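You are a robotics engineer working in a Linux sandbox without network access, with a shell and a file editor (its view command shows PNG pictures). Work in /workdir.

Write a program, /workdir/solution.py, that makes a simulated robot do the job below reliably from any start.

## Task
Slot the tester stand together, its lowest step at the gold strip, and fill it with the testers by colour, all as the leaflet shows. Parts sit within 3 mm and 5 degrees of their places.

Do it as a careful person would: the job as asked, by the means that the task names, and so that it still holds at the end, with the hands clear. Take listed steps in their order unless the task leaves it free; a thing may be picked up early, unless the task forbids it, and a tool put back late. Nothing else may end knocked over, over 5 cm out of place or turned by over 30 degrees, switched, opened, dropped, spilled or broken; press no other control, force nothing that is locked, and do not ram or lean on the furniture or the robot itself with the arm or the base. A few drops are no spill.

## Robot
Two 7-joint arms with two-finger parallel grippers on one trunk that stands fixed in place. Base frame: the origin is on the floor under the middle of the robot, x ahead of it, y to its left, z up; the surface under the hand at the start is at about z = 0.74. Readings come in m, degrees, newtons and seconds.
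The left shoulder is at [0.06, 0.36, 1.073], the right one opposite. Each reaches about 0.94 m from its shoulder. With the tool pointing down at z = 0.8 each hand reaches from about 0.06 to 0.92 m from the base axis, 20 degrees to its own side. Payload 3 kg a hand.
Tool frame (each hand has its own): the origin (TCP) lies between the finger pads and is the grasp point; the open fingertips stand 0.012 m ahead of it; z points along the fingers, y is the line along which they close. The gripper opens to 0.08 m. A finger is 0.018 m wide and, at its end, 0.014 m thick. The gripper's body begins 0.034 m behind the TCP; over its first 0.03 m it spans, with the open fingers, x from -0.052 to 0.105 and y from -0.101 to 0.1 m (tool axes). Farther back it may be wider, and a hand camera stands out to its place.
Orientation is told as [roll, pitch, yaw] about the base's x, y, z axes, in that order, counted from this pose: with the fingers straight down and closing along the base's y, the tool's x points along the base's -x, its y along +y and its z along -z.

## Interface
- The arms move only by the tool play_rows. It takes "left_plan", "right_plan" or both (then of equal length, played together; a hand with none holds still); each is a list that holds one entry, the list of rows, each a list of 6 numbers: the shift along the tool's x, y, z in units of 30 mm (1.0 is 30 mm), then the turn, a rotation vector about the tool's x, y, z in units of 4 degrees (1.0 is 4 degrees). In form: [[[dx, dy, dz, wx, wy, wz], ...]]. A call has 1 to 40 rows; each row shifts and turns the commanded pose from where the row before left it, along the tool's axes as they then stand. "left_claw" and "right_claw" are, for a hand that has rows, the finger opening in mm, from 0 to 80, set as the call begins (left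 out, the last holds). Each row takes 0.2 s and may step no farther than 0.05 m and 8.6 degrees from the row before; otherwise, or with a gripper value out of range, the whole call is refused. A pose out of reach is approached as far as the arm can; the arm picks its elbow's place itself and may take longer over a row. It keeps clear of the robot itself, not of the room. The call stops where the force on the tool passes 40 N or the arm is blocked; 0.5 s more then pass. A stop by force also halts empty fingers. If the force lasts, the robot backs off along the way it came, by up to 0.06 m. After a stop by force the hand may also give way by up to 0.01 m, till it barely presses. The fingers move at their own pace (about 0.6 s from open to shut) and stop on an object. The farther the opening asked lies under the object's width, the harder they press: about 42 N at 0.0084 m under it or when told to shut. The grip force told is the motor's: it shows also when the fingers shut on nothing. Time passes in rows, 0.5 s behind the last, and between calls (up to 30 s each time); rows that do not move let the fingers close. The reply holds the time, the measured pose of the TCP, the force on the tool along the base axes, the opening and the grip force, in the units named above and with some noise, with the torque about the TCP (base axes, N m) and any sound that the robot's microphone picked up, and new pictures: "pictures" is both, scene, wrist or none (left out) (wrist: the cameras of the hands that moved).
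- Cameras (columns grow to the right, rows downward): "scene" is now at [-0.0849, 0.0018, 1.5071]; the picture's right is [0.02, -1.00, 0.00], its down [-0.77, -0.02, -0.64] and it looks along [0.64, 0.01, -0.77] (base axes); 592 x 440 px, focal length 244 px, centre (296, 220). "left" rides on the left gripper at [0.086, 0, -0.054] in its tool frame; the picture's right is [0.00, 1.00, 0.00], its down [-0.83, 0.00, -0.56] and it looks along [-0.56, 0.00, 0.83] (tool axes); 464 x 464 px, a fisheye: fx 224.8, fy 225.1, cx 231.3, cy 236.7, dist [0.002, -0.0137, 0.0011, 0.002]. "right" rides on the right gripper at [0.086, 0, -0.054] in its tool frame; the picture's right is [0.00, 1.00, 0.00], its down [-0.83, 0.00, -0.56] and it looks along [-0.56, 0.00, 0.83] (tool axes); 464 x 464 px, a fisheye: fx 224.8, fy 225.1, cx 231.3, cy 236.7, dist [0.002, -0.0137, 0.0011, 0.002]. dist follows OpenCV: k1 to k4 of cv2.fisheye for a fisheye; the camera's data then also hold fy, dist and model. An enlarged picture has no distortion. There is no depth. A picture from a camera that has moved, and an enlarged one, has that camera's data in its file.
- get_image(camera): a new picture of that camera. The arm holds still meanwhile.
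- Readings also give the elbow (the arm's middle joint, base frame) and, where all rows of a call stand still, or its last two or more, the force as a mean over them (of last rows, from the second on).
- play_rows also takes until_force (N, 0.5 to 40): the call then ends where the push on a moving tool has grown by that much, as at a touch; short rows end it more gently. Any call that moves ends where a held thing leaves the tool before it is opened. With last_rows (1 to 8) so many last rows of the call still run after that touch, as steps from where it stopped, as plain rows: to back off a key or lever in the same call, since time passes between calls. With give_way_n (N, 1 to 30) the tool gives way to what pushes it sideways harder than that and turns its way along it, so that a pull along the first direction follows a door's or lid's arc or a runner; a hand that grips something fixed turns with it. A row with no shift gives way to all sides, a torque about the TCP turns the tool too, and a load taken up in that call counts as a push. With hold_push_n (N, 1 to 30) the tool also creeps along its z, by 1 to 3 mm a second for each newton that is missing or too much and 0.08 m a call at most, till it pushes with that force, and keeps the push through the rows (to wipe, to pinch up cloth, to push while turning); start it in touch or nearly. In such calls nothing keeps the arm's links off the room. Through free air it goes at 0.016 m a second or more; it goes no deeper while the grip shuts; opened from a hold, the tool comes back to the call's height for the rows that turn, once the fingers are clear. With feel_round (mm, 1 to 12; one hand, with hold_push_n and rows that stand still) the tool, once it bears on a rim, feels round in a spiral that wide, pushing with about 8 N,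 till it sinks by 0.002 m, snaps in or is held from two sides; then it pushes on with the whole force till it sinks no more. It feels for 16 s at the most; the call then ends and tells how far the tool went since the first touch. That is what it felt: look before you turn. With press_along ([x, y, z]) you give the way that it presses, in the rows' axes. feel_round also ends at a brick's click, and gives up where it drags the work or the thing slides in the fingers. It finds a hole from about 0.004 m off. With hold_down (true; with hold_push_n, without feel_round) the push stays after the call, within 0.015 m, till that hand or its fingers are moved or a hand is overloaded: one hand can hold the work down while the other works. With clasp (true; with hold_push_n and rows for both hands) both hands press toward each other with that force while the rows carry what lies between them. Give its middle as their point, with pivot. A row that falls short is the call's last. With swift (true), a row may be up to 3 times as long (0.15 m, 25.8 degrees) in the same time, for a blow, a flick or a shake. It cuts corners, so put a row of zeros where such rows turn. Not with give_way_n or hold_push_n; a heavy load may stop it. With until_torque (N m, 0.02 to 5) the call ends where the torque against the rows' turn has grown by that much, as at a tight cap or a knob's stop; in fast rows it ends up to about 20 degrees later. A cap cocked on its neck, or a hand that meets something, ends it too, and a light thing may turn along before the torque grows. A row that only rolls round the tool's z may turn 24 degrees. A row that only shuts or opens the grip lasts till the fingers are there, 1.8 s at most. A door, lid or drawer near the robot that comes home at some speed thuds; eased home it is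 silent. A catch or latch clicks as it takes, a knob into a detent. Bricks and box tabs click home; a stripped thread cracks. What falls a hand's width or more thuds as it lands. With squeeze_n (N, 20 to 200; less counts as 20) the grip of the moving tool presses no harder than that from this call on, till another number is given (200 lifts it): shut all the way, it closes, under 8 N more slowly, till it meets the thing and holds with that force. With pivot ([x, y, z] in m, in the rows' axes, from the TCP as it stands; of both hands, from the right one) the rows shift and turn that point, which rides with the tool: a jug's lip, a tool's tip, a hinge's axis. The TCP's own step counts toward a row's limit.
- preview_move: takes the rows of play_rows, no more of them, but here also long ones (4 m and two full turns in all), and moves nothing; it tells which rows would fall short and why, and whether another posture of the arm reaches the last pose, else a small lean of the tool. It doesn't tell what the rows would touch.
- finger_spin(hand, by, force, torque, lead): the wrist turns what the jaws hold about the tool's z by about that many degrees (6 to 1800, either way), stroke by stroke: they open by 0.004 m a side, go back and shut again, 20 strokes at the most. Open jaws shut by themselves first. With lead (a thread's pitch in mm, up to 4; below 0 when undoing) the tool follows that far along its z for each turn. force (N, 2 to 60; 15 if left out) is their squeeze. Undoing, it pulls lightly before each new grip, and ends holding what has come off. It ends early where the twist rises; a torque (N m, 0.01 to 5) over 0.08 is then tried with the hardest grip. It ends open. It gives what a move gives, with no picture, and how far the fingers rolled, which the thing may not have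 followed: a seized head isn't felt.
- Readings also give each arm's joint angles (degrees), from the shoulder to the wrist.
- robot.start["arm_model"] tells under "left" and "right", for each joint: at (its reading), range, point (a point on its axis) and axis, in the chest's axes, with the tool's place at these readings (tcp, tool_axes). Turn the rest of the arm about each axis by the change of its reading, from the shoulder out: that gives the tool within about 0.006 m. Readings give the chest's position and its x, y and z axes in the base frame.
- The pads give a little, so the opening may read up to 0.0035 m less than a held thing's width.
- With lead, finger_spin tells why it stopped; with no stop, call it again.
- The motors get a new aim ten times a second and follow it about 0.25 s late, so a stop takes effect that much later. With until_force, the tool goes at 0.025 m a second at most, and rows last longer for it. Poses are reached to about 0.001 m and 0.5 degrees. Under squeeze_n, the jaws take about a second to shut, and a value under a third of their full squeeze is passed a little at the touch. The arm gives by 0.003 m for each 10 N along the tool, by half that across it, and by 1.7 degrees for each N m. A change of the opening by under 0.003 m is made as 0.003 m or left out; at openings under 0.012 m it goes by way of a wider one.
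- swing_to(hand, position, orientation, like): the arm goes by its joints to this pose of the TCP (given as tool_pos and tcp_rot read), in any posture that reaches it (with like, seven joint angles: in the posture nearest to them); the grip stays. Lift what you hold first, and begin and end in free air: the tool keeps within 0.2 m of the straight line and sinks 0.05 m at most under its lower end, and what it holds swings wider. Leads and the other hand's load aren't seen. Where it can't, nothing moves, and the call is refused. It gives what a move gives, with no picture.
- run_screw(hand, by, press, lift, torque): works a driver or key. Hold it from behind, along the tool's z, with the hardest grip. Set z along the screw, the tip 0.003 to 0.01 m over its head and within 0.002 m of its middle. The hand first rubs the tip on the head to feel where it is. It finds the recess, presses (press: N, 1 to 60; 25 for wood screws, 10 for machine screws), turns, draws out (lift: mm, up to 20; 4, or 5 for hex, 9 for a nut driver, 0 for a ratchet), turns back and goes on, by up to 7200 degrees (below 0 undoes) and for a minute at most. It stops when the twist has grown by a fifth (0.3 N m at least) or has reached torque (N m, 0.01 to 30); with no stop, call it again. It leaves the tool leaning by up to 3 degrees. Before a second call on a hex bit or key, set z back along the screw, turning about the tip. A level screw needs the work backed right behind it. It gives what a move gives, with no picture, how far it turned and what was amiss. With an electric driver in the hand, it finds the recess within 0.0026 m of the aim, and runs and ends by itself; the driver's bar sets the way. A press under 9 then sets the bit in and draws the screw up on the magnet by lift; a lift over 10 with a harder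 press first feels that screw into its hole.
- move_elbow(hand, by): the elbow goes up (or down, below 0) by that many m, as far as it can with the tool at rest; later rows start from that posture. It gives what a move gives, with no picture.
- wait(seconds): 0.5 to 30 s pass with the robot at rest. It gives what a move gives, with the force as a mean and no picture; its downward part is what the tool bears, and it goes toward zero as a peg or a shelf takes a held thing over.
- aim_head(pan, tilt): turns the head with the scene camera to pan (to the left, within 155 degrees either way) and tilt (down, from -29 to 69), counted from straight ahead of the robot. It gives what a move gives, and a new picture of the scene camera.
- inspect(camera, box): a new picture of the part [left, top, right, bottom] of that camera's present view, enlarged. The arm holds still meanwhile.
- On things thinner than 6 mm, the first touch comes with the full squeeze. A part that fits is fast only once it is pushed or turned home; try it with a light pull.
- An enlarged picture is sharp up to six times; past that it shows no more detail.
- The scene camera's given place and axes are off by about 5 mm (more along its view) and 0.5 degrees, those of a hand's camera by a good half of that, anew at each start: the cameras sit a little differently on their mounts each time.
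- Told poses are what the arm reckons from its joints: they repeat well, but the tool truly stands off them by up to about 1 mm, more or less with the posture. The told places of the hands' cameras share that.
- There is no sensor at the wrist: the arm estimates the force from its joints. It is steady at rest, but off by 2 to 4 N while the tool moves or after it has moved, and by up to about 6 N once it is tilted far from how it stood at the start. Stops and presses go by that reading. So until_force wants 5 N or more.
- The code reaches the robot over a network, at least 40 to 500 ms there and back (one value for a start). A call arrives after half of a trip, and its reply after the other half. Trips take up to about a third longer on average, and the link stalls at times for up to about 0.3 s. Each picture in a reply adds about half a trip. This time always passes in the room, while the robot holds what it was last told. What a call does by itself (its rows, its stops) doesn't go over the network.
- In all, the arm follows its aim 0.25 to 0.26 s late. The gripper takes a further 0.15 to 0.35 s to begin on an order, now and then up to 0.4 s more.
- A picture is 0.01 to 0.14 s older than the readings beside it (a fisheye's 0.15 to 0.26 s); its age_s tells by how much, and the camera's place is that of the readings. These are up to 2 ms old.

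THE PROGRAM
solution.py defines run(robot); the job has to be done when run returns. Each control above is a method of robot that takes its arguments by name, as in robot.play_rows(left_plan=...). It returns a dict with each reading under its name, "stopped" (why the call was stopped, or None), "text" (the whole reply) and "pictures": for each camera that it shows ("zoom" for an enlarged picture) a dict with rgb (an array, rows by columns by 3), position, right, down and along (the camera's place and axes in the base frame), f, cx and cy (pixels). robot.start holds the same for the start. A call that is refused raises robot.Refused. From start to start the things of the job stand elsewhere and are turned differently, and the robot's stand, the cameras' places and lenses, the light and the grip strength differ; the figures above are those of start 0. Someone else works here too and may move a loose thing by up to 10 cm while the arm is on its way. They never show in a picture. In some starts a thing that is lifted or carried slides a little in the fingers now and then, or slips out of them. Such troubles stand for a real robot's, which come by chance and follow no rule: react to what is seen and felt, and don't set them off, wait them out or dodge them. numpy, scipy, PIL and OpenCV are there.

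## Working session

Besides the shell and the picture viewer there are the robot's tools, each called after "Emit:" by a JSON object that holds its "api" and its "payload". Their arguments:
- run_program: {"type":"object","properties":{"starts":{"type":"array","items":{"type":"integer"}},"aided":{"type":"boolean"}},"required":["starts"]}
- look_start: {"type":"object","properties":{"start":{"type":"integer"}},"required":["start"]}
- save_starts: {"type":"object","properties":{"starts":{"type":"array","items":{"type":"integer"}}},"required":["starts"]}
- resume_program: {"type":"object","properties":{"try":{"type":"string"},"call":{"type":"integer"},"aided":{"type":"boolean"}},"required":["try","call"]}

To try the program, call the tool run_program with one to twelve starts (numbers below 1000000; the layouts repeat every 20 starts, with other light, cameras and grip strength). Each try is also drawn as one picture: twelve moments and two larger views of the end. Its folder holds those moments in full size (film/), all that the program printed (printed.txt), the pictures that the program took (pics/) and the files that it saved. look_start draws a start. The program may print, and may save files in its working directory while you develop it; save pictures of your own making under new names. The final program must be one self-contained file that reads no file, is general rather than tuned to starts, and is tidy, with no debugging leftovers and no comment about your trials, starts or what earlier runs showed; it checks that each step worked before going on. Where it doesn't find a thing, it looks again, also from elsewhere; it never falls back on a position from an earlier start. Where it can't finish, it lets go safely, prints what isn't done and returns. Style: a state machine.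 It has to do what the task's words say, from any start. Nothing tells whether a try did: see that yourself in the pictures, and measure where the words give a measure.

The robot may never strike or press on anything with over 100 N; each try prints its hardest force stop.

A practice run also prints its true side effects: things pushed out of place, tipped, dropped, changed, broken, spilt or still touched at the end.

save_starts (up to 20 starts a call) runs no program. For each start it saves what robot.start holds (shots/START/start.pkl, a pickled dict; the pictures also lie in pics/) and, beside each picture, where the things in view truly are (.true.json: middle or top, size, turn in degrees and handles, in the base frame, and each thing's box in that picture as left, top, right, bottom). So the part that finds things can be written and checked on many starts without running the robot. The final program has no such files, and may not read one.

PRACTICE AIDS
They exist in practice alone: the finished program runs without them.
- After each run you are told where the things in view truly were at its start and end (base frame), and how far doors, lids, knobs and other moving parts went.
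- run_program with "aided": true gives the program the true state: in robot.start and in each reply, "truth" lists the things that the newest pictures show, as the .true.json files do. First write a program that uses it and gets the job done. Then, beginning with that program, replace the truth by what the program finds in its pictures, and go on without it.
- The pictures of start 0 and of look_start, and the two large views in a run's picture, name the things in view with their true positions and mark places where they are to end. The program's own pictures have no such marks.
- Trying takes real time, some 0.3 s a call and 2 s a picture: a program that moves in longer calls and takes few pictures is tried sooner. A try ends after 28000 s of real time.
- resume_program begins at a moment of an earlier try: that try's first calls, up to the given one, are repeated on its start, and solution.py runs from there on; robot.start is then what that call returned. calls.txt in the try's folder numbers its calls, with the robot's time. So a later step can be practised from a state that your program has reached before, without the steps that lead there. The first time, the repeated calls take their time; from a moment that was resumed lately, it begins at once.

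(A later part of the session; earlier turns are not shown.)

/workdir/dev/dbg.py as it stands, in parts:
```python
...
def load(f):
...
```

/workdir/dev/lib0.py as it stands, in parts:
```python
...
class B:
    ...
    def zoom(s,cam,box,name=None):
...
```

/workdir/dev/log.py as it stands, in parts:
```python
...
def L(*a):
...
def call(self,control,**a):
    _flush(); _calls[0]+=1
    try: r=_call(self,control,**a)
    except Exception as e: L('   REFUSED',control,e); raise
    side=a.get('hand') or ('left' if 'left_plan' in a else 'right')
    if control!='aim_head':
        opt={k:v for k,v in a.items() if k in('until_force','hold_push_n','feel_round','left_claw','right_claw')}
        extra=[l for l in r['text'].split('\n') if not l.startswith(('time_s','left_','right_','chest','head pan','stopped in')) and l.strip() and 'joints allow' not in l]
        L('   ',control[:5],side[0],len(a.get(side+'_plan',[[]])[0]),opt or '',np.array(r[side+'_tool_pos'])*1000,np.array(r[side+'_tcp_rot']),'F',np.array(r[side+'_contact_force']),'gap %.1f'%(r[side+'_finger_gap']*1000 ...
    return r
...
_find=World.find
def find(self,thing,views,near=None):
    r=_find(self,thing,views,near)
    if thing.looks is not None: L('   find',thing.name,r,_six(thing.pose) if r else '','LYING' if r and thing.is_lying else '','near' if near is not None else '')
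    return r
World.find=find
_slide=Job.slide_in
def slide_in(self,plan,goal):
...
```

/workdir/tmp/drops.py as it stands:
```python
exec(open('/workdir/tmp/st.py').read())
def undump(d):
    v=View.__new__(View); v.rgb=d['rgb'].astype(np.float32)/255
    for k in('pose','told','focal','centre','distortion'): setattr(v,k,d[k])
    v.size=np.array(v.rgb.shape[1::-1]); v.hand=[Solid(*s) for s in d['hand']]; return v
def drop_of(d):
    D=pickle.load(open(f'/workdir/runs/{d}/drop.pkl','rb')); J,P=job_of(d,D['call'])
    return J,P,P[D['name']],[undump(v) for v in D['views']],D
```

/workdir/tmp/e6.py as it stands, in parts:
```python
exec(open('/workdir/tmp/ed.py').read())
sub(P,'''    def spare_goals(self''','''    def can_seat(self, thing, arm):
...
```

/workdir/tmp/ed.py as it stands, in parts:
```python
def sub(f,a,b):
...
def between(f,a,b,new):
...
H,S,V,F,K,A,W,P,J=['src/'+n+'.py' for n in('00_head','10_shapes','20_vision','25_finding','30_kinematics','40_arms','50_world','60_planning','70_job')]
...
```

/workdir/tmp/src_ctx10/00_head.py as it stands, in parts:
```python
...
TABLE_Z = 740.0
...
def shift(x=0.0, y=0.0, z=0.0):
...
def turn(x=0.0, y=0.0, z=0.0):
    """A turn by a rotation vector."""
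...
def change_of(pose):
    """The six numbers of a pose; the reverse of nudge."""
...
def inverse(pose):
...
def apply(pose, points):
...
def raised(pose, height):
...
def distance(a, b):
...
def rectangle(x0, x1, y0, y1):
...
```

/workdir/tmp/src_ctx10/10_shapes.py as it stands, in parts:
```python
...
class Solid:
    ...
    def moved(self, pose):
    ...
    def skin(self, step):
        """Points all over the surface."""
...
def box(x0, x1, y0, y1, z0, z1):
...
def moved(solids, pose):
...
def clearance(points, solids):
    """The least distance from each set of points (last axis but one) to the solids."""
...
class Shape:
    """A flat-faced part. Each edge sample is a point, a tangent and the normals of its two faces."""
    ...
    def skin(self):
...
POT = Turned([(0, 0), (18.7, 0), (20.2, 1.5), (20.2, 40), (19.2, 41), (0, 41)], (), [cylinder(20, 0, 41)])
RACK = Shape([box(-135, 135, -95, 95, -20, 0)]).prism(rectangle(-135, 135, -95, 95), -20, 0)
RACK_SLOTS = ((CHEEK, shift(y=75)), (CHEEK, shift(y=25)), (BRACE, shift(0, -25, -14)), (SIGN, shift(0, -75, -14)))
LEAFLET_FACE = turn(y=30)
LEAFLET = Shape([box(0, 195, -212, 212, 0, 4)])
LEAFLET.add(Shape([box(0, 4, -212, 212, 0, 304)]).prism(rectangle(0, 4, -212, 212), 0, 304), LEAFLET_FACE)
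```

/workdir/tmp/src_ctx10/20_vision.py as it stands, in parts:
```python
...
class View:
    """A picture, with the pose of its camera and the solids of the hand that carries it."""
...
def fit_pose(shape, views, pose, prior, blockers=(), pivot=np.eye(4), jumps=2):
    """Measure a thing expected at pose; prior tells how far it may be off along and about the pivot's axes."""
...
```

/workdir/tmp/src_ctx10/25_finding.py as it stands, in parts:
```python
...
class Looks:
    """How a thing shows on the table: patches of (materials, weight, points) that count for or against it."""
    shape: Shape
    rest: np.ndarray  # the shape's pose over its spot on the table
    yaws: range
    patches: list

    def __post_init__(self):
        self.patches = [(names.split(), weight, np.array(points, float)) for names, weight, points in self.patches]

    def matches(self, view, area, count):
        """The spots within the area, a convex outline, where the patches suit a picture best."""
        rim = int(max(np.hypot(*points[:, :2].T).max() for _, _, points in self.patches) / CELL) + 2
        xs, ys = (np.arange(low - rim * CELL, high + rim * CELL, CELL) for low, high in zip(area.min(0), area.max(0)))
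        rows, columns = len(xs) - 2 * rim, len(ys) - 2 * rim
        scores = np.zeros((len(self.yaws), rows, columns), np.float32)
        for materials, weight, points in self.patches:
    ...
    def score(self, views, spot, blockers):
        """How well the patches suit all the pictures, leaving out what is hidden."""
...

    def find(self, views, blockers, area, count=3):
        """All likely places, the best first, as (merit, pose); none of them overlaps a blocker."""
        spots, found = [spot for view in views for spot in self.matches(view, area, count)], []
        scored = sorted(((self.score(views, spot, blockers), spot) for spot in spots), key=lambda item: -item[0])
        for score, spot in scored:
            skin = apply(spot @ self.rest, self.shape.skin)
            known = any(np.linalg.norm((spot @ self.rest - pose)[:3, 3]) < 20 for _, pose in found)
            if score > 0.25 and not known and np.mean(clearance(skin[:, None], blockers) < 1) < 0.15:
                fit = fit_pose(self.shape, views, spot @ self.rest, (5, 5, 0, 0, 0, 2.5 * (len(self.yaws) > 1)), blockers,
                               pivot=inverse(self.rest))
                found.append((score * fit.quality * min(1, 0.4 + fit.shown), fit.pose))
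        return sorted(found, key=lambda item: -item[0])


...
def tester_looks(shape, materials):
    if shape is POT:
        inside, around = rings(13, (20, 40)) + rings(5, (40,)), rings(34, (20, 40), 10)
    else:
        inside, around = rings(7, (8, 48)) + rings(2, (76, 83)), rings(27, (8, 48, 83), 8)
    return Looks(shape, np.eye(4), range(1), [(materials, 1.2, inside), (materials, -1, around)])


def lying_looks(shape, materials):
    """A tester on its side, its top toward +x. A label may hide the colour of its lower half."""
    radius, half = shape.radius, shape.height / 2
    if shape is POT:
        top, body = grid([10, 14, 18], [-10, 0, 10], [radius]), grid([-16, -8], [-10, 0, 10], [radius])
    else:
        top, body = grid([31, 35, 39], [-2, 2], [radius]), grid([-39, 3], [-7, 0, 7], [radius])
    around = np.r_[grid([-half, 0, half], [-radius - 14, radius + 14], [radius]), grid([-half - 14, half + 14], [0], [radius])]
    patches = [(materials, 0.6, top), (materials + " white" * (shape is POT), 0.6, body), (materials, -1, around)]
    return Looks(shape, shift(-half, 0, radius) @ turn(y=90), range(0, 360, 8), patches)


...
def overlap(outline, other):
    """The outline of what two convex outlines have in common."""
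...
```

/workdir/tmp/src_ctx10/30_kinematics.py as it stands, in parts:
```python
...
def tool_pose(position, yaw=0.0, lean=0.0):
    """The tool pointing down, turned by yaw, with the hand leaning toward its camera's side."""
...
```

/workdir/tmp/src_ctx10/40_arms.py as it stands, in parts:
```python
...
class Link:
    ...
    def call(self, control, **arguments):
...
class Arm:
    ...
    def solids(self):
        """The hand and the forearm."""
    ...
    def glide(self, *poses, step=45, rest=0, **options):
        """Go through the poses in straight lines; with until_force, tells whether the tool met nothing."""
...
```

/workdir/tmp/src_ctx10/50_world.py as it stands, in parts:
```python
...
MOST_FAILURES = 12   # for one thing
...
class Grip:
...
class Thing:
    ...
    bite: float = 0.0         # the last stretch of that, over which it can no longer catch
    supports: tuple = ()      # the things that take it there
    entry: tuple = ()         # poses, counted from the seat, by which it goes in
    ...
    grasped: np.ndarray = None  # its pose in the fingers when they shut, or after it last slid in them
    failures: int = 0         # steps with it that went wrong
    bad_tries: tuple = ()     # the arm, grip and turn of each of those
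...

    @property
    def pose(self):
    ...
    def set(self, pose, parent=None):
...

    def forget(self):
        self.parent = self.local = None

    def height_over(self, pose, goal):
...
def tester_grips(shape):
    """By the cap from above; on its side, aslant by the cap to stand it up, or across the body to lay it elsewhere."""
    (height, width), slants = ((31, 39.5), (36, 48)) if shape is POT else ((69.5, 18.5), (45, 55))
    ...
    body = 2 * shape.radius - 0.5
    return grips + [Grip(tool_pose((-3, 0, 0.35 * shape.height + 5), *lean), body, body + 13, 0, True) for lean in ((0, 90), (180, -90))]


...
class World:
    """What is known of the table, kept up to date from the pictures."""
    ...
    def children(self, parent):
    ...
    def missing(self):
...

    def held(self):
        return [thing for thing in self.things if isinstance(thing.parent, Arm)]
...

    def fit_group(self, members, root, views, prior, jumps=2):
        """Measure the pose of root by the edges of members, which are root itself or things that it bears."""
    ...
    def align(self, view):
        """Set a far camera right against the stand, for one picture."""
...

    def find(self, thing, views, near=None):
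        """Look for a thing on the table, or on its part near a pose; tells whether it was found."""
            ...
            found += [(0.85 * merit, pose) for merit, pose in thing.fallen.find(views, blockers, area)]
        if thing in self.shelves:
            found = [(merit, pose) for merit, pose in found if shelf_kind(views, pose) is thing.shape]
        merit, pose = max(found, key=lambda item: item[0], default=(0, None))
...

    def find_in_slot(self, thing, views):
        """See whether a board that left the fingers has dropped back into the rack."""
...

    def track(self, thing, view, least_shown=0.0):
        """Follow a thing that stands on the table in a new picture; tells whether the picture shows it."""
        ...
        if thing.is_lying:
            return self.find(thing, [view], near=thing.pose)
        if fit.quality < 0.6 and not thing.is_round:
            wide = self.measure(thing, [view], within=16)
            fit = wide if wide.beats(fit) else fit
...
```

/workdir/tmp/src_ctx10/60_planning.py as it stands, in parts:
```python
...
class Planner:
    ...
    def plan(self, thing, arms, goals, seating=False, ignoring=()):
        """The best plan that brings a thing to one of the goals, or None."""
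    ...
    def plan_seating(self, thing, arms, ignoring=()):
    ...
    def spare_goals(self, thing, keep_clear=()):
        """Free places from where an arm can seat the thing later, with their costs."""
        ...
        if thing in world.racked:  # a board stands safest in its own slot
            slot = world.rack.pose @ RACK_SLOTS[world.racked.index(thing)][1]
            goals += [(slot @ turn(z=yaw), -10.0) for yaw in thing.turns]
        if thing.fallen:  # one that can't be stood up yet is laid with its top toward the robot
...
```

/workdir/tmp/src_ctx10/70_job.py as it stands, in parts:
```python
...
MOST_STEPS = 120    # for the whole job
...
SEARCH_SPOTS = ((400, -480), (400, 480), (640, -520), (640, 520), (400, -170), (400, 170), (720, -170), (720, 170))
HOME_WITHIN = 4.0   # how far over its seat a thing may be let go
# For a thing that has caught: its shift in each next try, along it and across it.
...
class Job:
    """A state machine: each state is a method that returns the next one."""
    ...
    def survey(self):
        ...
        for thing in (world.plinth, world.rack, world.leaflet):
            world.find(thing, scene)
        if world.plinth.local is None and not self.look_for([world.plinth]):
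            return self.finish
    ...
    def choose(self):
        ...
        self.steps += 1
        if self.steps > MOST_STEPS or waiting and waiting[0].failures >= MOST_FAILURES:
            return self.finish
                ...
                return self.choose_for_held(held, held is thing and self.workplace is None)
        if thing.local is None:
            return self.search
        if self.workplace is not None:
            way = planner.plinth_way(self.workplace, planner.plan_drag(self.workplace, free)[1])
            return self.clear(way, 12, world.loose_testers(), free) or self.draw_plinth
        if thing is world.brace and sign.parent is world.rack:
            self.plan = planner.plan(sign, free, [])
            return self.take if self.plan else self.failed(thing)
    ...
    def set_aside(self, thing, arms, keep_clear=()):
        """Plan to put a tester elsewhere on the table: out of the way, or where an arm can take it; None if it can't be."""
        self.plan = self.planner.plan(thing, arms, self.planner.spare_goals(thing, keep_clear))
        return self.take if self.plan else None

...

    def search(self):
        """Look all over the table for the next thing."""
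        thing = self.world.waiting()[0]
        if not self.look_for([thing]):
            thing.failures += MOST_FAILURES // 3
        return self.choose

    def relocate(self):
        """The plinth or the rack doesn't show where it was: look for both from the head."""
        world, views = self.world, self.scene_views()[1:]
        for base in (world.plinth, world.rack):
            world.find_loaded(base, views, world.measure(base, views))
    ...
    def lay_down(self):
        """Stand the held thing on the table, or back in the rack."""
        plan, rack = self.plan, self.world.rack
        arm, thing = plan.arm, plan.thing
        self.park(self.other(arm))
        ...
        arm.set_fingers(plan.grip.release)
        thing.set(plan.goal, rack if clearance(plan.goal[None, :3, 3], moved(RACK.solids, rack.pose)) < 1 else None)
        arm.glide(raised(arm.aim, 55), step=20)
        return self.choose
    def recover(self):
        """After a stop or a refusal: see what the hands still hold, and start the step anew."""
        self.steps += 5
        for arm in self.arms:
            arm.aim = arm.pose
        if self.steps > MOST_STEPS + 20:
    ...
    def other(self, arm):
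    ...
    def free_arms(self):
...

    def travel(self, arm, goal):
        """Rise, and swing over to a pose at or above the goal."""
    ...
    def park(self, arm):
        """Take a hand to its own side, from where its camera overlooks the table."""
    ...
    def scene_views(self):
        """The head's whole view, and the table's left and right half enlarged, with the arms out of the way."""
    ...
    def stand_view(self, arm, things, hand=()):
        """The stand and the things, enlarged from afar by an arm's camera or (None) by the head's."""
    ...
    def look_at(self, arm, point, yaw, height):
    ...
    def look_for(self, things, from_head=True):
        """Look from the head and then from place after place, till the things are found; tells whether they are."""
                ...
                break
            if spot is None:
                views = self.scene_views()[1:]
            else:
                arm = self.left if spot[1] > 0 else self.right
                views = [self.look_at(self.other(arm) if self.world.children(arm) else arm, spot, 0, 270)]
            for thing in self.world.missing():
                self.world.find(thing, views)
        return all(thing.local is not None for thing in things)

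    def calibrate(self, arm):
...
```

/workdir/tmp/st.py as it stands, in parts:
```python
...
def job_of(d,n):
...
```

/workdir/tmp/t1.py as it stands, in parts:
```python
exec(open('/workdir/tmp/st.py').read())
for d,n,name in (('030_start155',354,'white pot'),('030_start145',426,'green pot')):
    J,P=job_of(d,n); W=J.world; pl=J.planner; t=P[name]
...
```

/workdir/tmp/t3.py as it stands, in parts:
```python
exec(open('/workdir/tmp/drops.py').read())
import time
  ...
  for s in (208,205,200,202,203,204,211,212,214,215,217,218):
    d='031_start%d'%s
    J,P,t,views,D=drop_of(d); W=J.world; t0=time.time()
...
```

View /workdir/tmp/m.png

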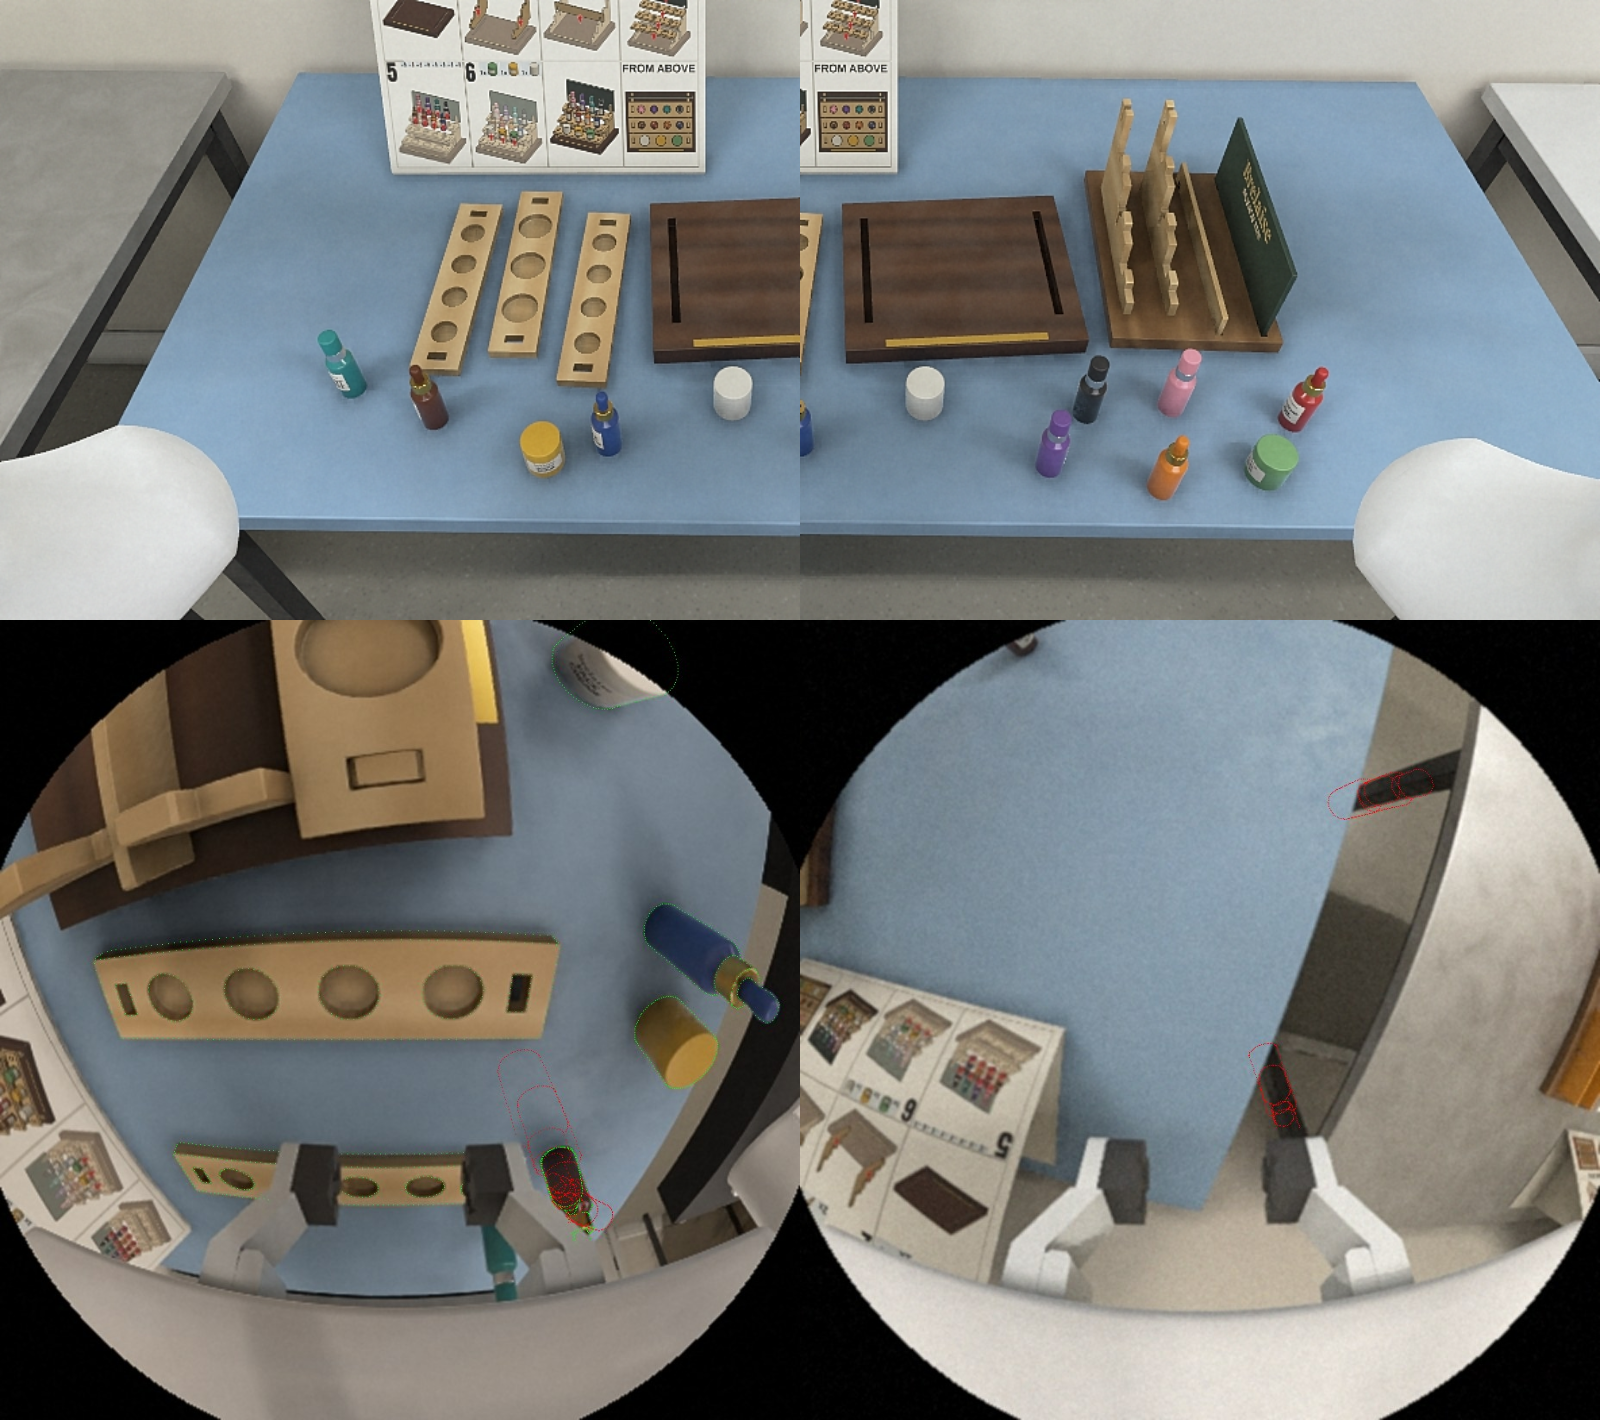

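```bash
cd /workdir && cat > tmp/bench_lib.py <<'EOF'
exec(open('/workdir/tmp/st.py').read())
import os,re,time
def first_job(d): return min(int(f[-7:-4]) for f in glob.glob(f'/workdir/runs/{d}/job_*.pkl'))
runs=[os.path.basename(d) for d in sorted(glob.glob('/workdir/runs/0*')) if int(os.path.basename(d)[:3])>=22 and glob.glob(d+'/job_0[12]*.pkl')+glob.glob(d+'/job_0[34]*.pkl') and len(glob.glob(d+'/pics/00*zoom.png'))>=2 and 'STATE survey' in open(d+'/log.txt').read(200)]
pos={}
for d in runs:
    for m in re.finditer(r'#(\d+) +find (\w+ (?:spray|dropper|pot)) True \[(.*?)\] +$',open(f'/workdir/runs/{d}/log.txt').read(),re.M):
        if int(m[1])<45: pos.setdefault((int(d.split('start')[1])%20,m[2]),[]).append(np.array(m[3].split(),float)[:2])
TRUE={k:np.median(v,0) for k,v in pos.items()}
TRUE[4,'black spray']=np.array([414.,-203]); TRUE[15,'white pot']=np.array([253.,-436])
def survey_of(d):
    J,P=job_of(d,first_job(d)); fs=sorted(glob.glob(f'/workdir/runs/{d}/pics/00*zoom.png'))[:2]
    return J,P,[View(load(f),J.scene_correction) for f in fs]
EOF
cat > tmp/bench.py <<'EOF'
exec(open('/workdir/tmp/bench_lib.py').read())
print(len(runs),'runs'); out=[]
for d in runs[int(sys.argv[1])::2]:
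    J,P,views=survey_of(d); W=J.world; L=int(d.split('start')[1])%20
    for t in W.testers: t.forget()
    for t in W.testers:
        b=W.solids(); true=TRUE.get((L,t.name))
        if true is None: print('no truth',d,t.name); continue
        c=[]
        for m,p in t.looks.find(views,b,W.table,count=10):
            sc=t.looks.score(views,p,b); f=fit_pose(t.shape,views,p,(1,1,0,0,0,0),b,jumps=0); c.append((m,sc,f.quality,f.shown,np.linalg.norm(p[:2,3]-true),*p[:2,3]))
        out.append((d,t.name,c,t.looks.score(views,shift(*true,740),b)))
        t.set(shift(*true,740))
pickle.dump(out,open(f'/workdir/tmp/bench{sys.argv[1]}.pkl','wb'))
EOF
(OMP_NUM_THREADS=1 python3 tmp/bench.py 0 & OMP_NUM_THREADS=1 python3 tmp/bench.py 1; wait)
cat > tmp/bench_show.py <<'EOF'
import pickle,numpy as np
out=sum([pickle.load(open(f'/workdir/tmp/bench{i}.pkl','rb')) for i in (0,1)],[])
print(len(out))
T=[];F=[]
for d,n,c,s in sorted(out,key=lambda r:r[:2]):
    t=[x for x in c if x[4]<12]; f=[x for x in c if x[4]>=12]
    if t:T.append(t[0][:4])
    if f:F.append(f[0][:4])
    if not t or t[0][0]<0.42 or (f and f[0][0]>0.27):
        print(d[:3],d[9:],n,'true',np.round(t[0][:4],2) if t else 'none (score %.2f)'%s,'false',(np.round(f[0][:4],2),int(f[0][5]),int(f[0][6])) if f else '')
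print(np.percentile(T,[0,1,5,50],0).round(2)); print(np.percentile(F,[50,95,99,100],0).round(2))
EOF
python3 tmp/bench_show.py
```

```text
48 runs
48 runs
528
022 112 white pot true [0.87 0.81 1.   1.  ] false (array([ 0.36, -0.02,  0.76,  0.54]), 865, 134)
022 115 black spray true [0.39 0.46 0.51 2.  ] false (array([0.2 , 0.1 , 0.41, 1.9 ]), 222, -35)
022 115 white pot true [0.16 0.46 0.32 1.  ] false (array([0.12, 0.56, 0.18, 1.  ]), 644, 147)
022 117 black spray true [0.41 0.68 0.57 1.  ] false (array([0.22, 0.73, 0.27, 0.92]), 469, -358)
022 126 white pot true [0.92 1.01 0.92 1.  ] false (array([0.38, 0.63, 0.4 , 0.65]), 902, 144)
024 135 white pot true [0.2  0.45 0.39 1.  ] false (array([0.17, 0.56, 0.23, 1.  ]), 644, 155)
024 137 black spray true [0.51 0.47 0.78 1.  ] false (array([0.28, 0.8 , 0.36, 0.74]), 478, -364)
024 139 brown dropper true none (score 0.30) false (array([0.12, 0.45, 0.33, 0.77]), 650, -210)
030 142 black spray true [0.36 0.73 0.52 1.  ] false (array([0.14, 0.56, 0.29, 1.  ]), 743, -675)
030 143 purple spray true [0.88 0.89 0.84 1.  ] false (array([0.32, 0.71, 0.39, 0.77]), 570, -332)
030 147 black spray true [0.33 0.7  0.45 2.  ] false (array([0.18, 0.26, 0.35, 2.  ]), 509, -41)
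030 155 brown dropper true [0.4  0.52 0.63 1.  ] false (array([0.11, 0.46, 0.22, 0.92]), 215, 146)
030 155 white pot true none (score 0.36) false (array([0.16, 0.54, 0.22, 1.  ]), 639, 438)
030 166 white pot true [1.02 1.01 1.   1.  ] false (array([0.34, 0.32, 0.4 , 1.44]), 775, 140)
031 202 red dropper true [0.8  0.81 0.82 0.85] false (array([0.29, 0.96, 0.36, 0.36]), 596, -363)
031 202 white pot true [0.79 0.9  0.85 1.  ] false (array([0.29, 0.5 , 0.44, 0.72]), 874, 102)
031 203 purple spray true [0.83 0.9  0.81 1.  ] false (array([0.29, 0.7 , 0.33, 0.75]), 572, -333)
031 204 black spray true [0.52 0.43 0.8  1.  ] false (array([0.28, 0.82, 0.36, 0.73]), 509, -402)
031 208 red dropper true [0.79 0.97 0.74 0.81] false (array([0.29, 0.93, 0.26, 0.63]), 713, -426)
031 215 white pot true [0.27 0.52 0.51 1.  ] false (array([0.16, 0.44, 0.24, 1.  ]), 642, 155)
031 217 white pot true [0.89 0.96 0.92 1.  ] false (array([0.39, 0.61, 0.56, 0.62]), 776, 79)
[[0.16 0.35 0.32 0.81]
 [0.4  0.45 0.51 0.89]
 [0.5  0.54 0.69 1.  ]
 [0.77 0.86 0.84 1.  ]]
[[0.16 0.55 0.26 1.  ]
 [0.24 0.75 0.4  2.  ]
 [0.29 0.86 0.53 2.  ]
 [0.39 0.97 1.   2.  ]]
```

```bash
cd /workdir && cat tmp/ed.py && cat > tmp/e1.py <<'EOF'
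exec(open('/workdir/tmp/ed.py').read())
sub(S,'''LEAFLET = Shape([box(0, 195, -212, 212, 0, 4)])''','''LEAFLET = Shape([box(0, 195, -212, 212, 0, 4), box(35, 195, -212, 212, 0, 45)])''')
sub(F,'''    patches: list

''','''    patches: list
    least_quality: float = 0.0  # of the edges' fit

''')
sub(F,'''    def find(self, views, blockers, area, count=3):
        """All likely places, the best first, as (merit, pose); none of them overlaps a blocker."""
''','''    def find(self, views, blockers, area):
        """All likely places, the best first, as (merit, pose); none of them overlaps a blocker."""
        count = 10 if isinstance(self.shape, Turned) else 3
''')
sub(F,'''            known = any(np.linalg.norm((spot @ self.rest - pose)[:3, 3]) < 20 for _, pose in found)
            if score > 0.25 and not known and np.mean(clearance(skin[:, None], blockers) < 1) < 0.15:''','''            known = any(distance(spot @ self.rest, pose) < 20 for _, pose in found)
            if score > 0.25 and not known and np.mean(clearance(skin[:, None], blockers) < -1) < 0.15:''')
sub(F,'''                found.append((score * fit.quality * min(1, 0.4 + fit.shown), fit.pose))
''','''                if fit.quality > self.least_quality:
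                    found.append((score * fit.quality * min(1, 0.4 + fit.shown), fit.pose))
''')
sub(F,'''[(materials, 1.2, inside), (materials, -1, around)])''','''[(materials, 1.2, inside), (materials, -1, around)], 0.44)''')
sub(F,'''range(0, 360, 8), patches)
''','''range(0, 360, 8), patches, 0.48)


def board_looks(shape, materials):
    """A board that has fallen on the table or on the rack: on its lower edge, or flat on either face."""
    rim = shape.samples[np.abs(shape.samples[:, 3, 1]) > 0.9][::7]
    outline, outward = rim[:, 0] * (1, 0, 1), rim[:, 2]
    top = outline[outward[:, 2] > 0.9]
    upright = [(1.2, top), (-0.35, top + (0, 10, 0)), (-0.35, top - (0, 10, 0))]
    flat = [(1, outline - 6 * outward), (-0.8, outline + 8 * outward)]
    for level in (0, 20):
        for roll, patches, step in ((0, upright, 2), (90, flat, 4), (-90, flat, 4)):
            rest = shift(z=level - apply(turn(x=roll), shape.skin)[:, 2].min()) @ turn(x=roll)
            yield Looks(shape, rest, range(0, 360, step),
                        [(materials, weight, apply(rest, points).round(1)) for weight, points in patches])
''')
sub(W,'''    failures: int = 0 ''','''    lost_at: np.ndarray = None  # its last pose before it went missing
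    failures: int = 0 ''')
sub(W,'''    def forget(self):
''','''    def forget(self):
        self.lost_at = self.pose
''')
sub(W,'''    """By the cap from above; on its side, aslant by the cap to stand it up, or across the body to lay it elsewhere."""''',
'''    """By the cap from above; on its side, aslant by the cap to stand it up, or by the body to lay it elsewhere."""''')
sub(W,'''    return grips + [Grip(tool_pose((-3, 0, 0.35 * shape.height + 5), *lean), body, body + 13, 0, True) for lean in ((0, 90), (180, -90))]
''','''    from_side = [tool_pose((-3, 0, 0.35 * shape.height + 5), 0, 90) @ turn(z=roll) for roll in (0, 180)]
    grips += [Grip(tool, body, body + 13, 0, True) for tool in from_side]
    if shape is POT:
        grips += [Grip(tool_pose((0, 0, 20.5), 0, 90) @ turn(z=roll), 40.5, 54, 0.3, True) for roll in (90, -90)]
    return grips
''')
sub(W,'''    def held(self):''','''    def sought(self):
        """The thing that has to be found before the work goes on, or None: the next one, or one that was dropped."""
        waiting = self.waiting()
        return next((thing for thing in waiting if thing.local is None and (thing is waiting[0] or thing.grip)), None)

    def held(self):''')
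between(W,'''    def find(self, thing, views, near=None):''','''        if thing in self.shelves:
            found''','''    def find(self, thing, views, near=None, upright=False):
        """Look for a thing on the table, or on its part near a pose; tells whether it was found."""
        if thing in self.racked:
            return thing.local is not None
        area = self.table if near is None else self.area_round(near, 150)
        blockers = self.solids([thing] + self.children(thing))
        found = thing.looks.find(views, blockers, area)
        if thing.fallen and not upright and (not found or found[0][0] < 0.6):
            found += [(0.85 * merit, pose) for merit, pose in thing.fallen.find(views, blockers, area)]
''')
between(W,'''    def find_in_slot(self, thing, views):''','''    def track(self, thing''','''    def find_board(self, board, views, near):
        """Look for a board that left the fingers: in its slot or its seat, or fallen near a pose; tells whether it was found."""
        blockers, area = self.solids([board]), self.area_round(near, 250)
        perches = [shift(along, 0, abs(along) / 2) @ turn(y=-along / 4) for along in (0, -15, 15)]
        starts = [self.slot_of(board) @ perch for perch in perches] + [self.plinth.pose @ board.seat]
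        for looks in board_looks(board.shape, "sign black" if board is self.sign else "wood"):
            starts += [pose for _, pose in looks.find(views, blockers, area)[:1]]
        fits = [fit_pose(board.shape, views, start, (8, 2, 4, 3, 3, 1), blockers, jumps=3) for start in starts]
        fit = max(fits, key=lambda fit: fit.quality * min(fit.count, 300))
        if fit.quality > 0.45:
            self.set_down(board, fit.pose)
        return fit.quality > 0.45

''')
sub(W,'''        return self.find(thing, [view], near=thing.pose)

    def find_loaded''','''        return self.find(thing, [view], near=thing.pose, upright=fit.quality > 0.5)

    def find_loaded''')
sub(W,'''    def fit_group(self''','''    def area_round(self, pose, reach):
        return overlap(self.table, rectangle(-reach, reach, -reach, reach) + pose[:2, 3])

    def slot_of(self, board):
        return self.rack.pose @ RACK_SLOTS[self.racked.index(board)][1]

    def set_down(self, thing, pose):
        """Note that a thing rests at a pose, on the table or on the rack."""
        racked = thing in self.racked and clearance(apply(pose, thing.shape.skin), moved(RACK.solids, self.rack.pose)) < 3
        thing.set(pose, self.rack if racked else None)

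    def fit_group(self''')
sub(P,'''            slot = world.rack.pose @ RACK_SLOTS[world.racked.index(thing)][1]
            goals += [(slot @ turn(z=yaw), -10.0) for yaw in thing.turns]''','''            goals += [(world.slot_of(thing) @ turn(z=yaw), -10.0) for yaw in thing.turns]''')
sub(J,'''            world.find(thing, scene)
        self.look_for(world.missing(), from_head=False)''','''            world.find(thing, scene, upright=True)
        self.look_for(world.missing(), from_head=False)''')
sub(J,'''        if self.steps > MOST_STEPS or waiting and waiting[0].failures >= MOST_FAILURES:''','''        if self.steps > MOST_STEPS or any(thing.failures >= MOST_FAILURES for thing in waiting):''')
sub(J,'''        if thing.local is None:
            return self.search
''','''        if world.sought():
            return self.search
''')
sub(J,'''        if thing is world.brace and sign.parent is world.rack:
''','''        if thing is world.brace and sign.parent not in self.arms:  # it is in the hand's way
''')
between(J,'''    def search(self):''','''    def relocate''','''    def search(self):
        """Look for a thing that is not where it was."""
        thing = self.world.sought()
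        for arm in self.arms:
            arm.glide(raised(arm.aim, max(0, TABLE_Z + SEARCH_HEIGHT - arm.aim[2, 3])))
        dropped_board = thing in self.world.racked and thing.lost_at is not None
        if not (self.look_for_board(thing) if dropped_board else self.look_for([thing])):
            thing.failures += MOST_FAILURES // 3
        return self.choose

''')
sub(J,'''HOME_WITHIN = 4.0 ''','''SEARCH_HEIGHT = 270
HOME_WITHIN = 4.0 ''')
sub(J,'''        plan, rack = self.plan, self.world.rack
''','''        plan = self.plan
''')
sub(J,'''        thing.set(plan.goal, rack if clearance(plan.goal[None, :3, 3], moved(RACK.solids, rack.pose)) < 1 else None)
''','''        self.world.set_down(thing, plan.goal)
''')
sub(J,'''        self.steps += 5
        for arm in self.arms:''','''        self.steps += 5
        self.link.call("wait", seconds=1)  # till the fingers have come to rest
        for arm in self.arms:''')
sub(J,'''            if spot is None:
                views = self.scene_views()[1:]
            else:
                arm = self.left if spot[1] > 0 else self.right
                views = [self.look_at(self.other(arm) if self.world.children(arm) else arm, spot, 0, 270)]
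            for thing in self.world.missing():
                self.world.find(thing, views)
        return all(thing.local is not None for thing in things)
''','''            views = self.scene_views()[1:] if spot is None else [self.look_at(self.arm_near(spot), spot, 0, SEARCH_HEIGHT)]
            for thing in self.world.missing():
                self.world.find(thing, views, upright=thing.lost_at is None and not thing.failures)
        return all(thing.local is not None for thing in things)

    def look_for_board(self, board):
        """Look from two sides and from the head at where a board was lost, then elsewhere; tells whether it is found."""
        for pose in (board.lost_at, self.world.rack.pose, self.world.plinth.pose):
            arm = self.arm_near(pose[:2, 3])
            views = [self.look_at(arm, pose[:2, 3] + (0, side * 110), -side * 60, SEARCH_HEIGHT) for side in (1, -1)]
            self.park(arm)
            if self.world.find_board(board, [*views, self.stand_view(None, [self.world.rack])], pose):
                return True
        return False
''')
sub(J,'''    def travel(self, arm, goal):''','''    def arm_near(self, spot):
        return min(self.free_arms(), key=lambda arm: np.linalg.norm(arm.chain.shoulder[:2] - spot))

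    def travel(self, arm, goal):''')
sub(D,'''def find(self,thing,views,near=None):
    r=_find(self,thing,views,near)''','''def find(self,thing,views,near=None,**k):
    r=_find(self,thing,views,near,**k)''')
sub(D,'''_slide=Job.slide_in''','''_fb=World.find_board
def find_board(self,b,*a):
    r=_fb(self,b,*a); L('   BOARD',b.name,r,change_of(inverse(self.slot_of(b))@b.pose) if r else ''); return r
World.find_board=find_board
_slide=Job.slide_in''')
sub(D,"if control!='aim_head':","if control not in('aim_head','wait'):")
EOF
python3 tmp/e1.py && cat > tmp/t6.py <<'EOF'
exec(open('/workdir/tmp/drops.py').read())
import time
for s in (208,205,200,211,214):
    d='031_start%d'%s
    J,P,t,views,D=drop_of(d); W=J.world; t0=time.time()
    views=views[1:3]+[W.align(views[4])]
    r=W.find_board(t,views,D['spot']); print(d,t.name,r,change_of(inverse(W.slot_of(t))@t.pose) if r else '',t.parent and t.parent.name,'%.1f s'%(time.time()-t0), r and apply(t.pose,[0,0,20]))
J,P=job_of('030_start145',426); t=P['green pot']
p=J.planner.plan(t,J.arms,J.planner.spare_goals(t)); print(p.arm.side,t.grips.index(p.grip) if 0 else [i for i,g in enumerate(t.grips) if g is p.grip],p.turn,change_of(p.goal))
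t.set(p.goal); p=J.planner.plan_seating(t,J.arms); print(p and (p.arm.side,[i for i,g in enumerate(t.grips) if g is p.grip]))
EOF
python3 tmp/t6.py
```

```text
def sub(f,a,b):
    f='/workdir/'+f; s=open(f).read(); assert s.count(a)>=1,(f,a); open(f,'w').write(s.replace(a,b))
def between(f,a,b,new):
    f='/workdir/'+f; s=open(f).read(); i=s.index(a); j=s.index(b,i) if b else len(s); open(f,'w').write(s[:i]+new+s[j:])
H,S,V,F,K,A,W,P,J=['src/'+n+'.py' for n in('00_head','10_shapes','20_vision','25_finding','30_kinematics','40_arms','50_world','60_planning','70_job')]
D='dev/log.py'
031_start208 cross brace True [-30.3  25.3  17.9  87.4 -11.6 -13.2] rack 4.5 s [ 558.9 -322.1  764.6]
031_start205 header sign True [-7.6 -3.   8.4 -0.6  3.1  0.3] rack 4.9 s [ 616.6 -359.6  774.4]
031_start200 left cheek True [-1.8 -0.1 -0.3 -0.1 -0.1 -0.1] rack 4.0 s [ 632.9 -191.3  779.7]
031_start211 left cheek True [-2.1  0.3  0.5 -0.1  0.2  0. ] rack 4.1 s [ 565.8 -104.   780.5]
031_start214 header sign True [-0.9 -1.2  0.1  3.8 -0.1  0.1] rack 5.2 s [ 663.4 -389.3  766. ]
right [10] 345 [ 387.8  -10.2  760.2 -110.4   29.6  110.4]
('right', [6])
```

```bash
cd /workdir; ls; wc -l src/*.py; cat dev/build.sh; cat dev/drop.py; cat tmp/collect.py
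```

```text
dev
pics
runs
shots
solution.py
src
start0
tmp
    99 src/00_head.py
   228 src/10_shapes.py
   239 src/20_vision.py
   163 src/25_finding.py
    87 src/30_kinematics.py
   132 src/40_arms.py
   345 src/50_world.py
   242 src/60_planning.py
   456 src/70_job.py
  1991 total
#!/bin/bash
# usage: build.sh [extra dev files...]
cd /workdir; cat src/*.py "$@" > solution.py; python3 -c "import ast;ast.parse(open('solution.py').read())" && wc -l solution.py

# DEV: let a board go while it is lifted, and save pictures of where it lands
def _dump(v): return dict(rgb=(v.rgb*255).round().astype(np.uint8),pose=v.pose,told=v.told,focal=v.focal,centre=v.centre,distortion=v.distortion,hand=[(s.pose,s.half,s.radius) for s in v.hand])
def dev_setup(J):
    seed=int(abs(J.left.pose[0,3]*100+J.right.pose[1,3]*1000+J.head_eye[0]*1e4))
    rng=np.random.default_rng(seed); W=J.world
    target=[W.cheeks[0],W.cheeks[1],W.brace,W.brace,W.brace,W.sign,W.sign][rng.integers(7)]
    height=float(rng.choice([0,15,35,60,100])); take=J.take; done=[]
    def dropping():
        nxt=take()
        if J.plan.thing is target and target.parent is J.plan.arm and not done:
            done.append(1); arm=J.plan.arm; L('DROP',target.name,height); print('DROP',target.name,height)
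            if height: arm.glide(raised(arm.aim,height))
            spot=target.pose
            try: arm.glide(raised(arm.aim,120),opening=arm.gap+4)
            except Stopped: pass
            arm.aim=arm.pose; arm.set_fingers(0)
            if not COLLECT: raise Stopped('dev')
            target.forget(); p=np.r_[spot[:2,3],760]; views=[]
            for yaw,off in ((0,(0,0)),(-60,(0,110)),(60,(0,-110)),(120,(0,0))):
                views.append(J.look_at(arm,p+(*off,0),yaw,270))
            truth=J.link.reply.get('truth')
            J.park(arm); whole=J.head_view()
            views.append(J.link.close_up('scene',whole,p+grid([-200,200],[-200,200],[-20,100])))
            _save(J); _pickle.dump(dict(views=[_dump(v) for v in views],name=target.name,spot=spot,truth=truth,call=_calls[0]),open('drop.pkl','wb'))
            return None
        return nxt
    J.take=dropping
COLLECT=True
```

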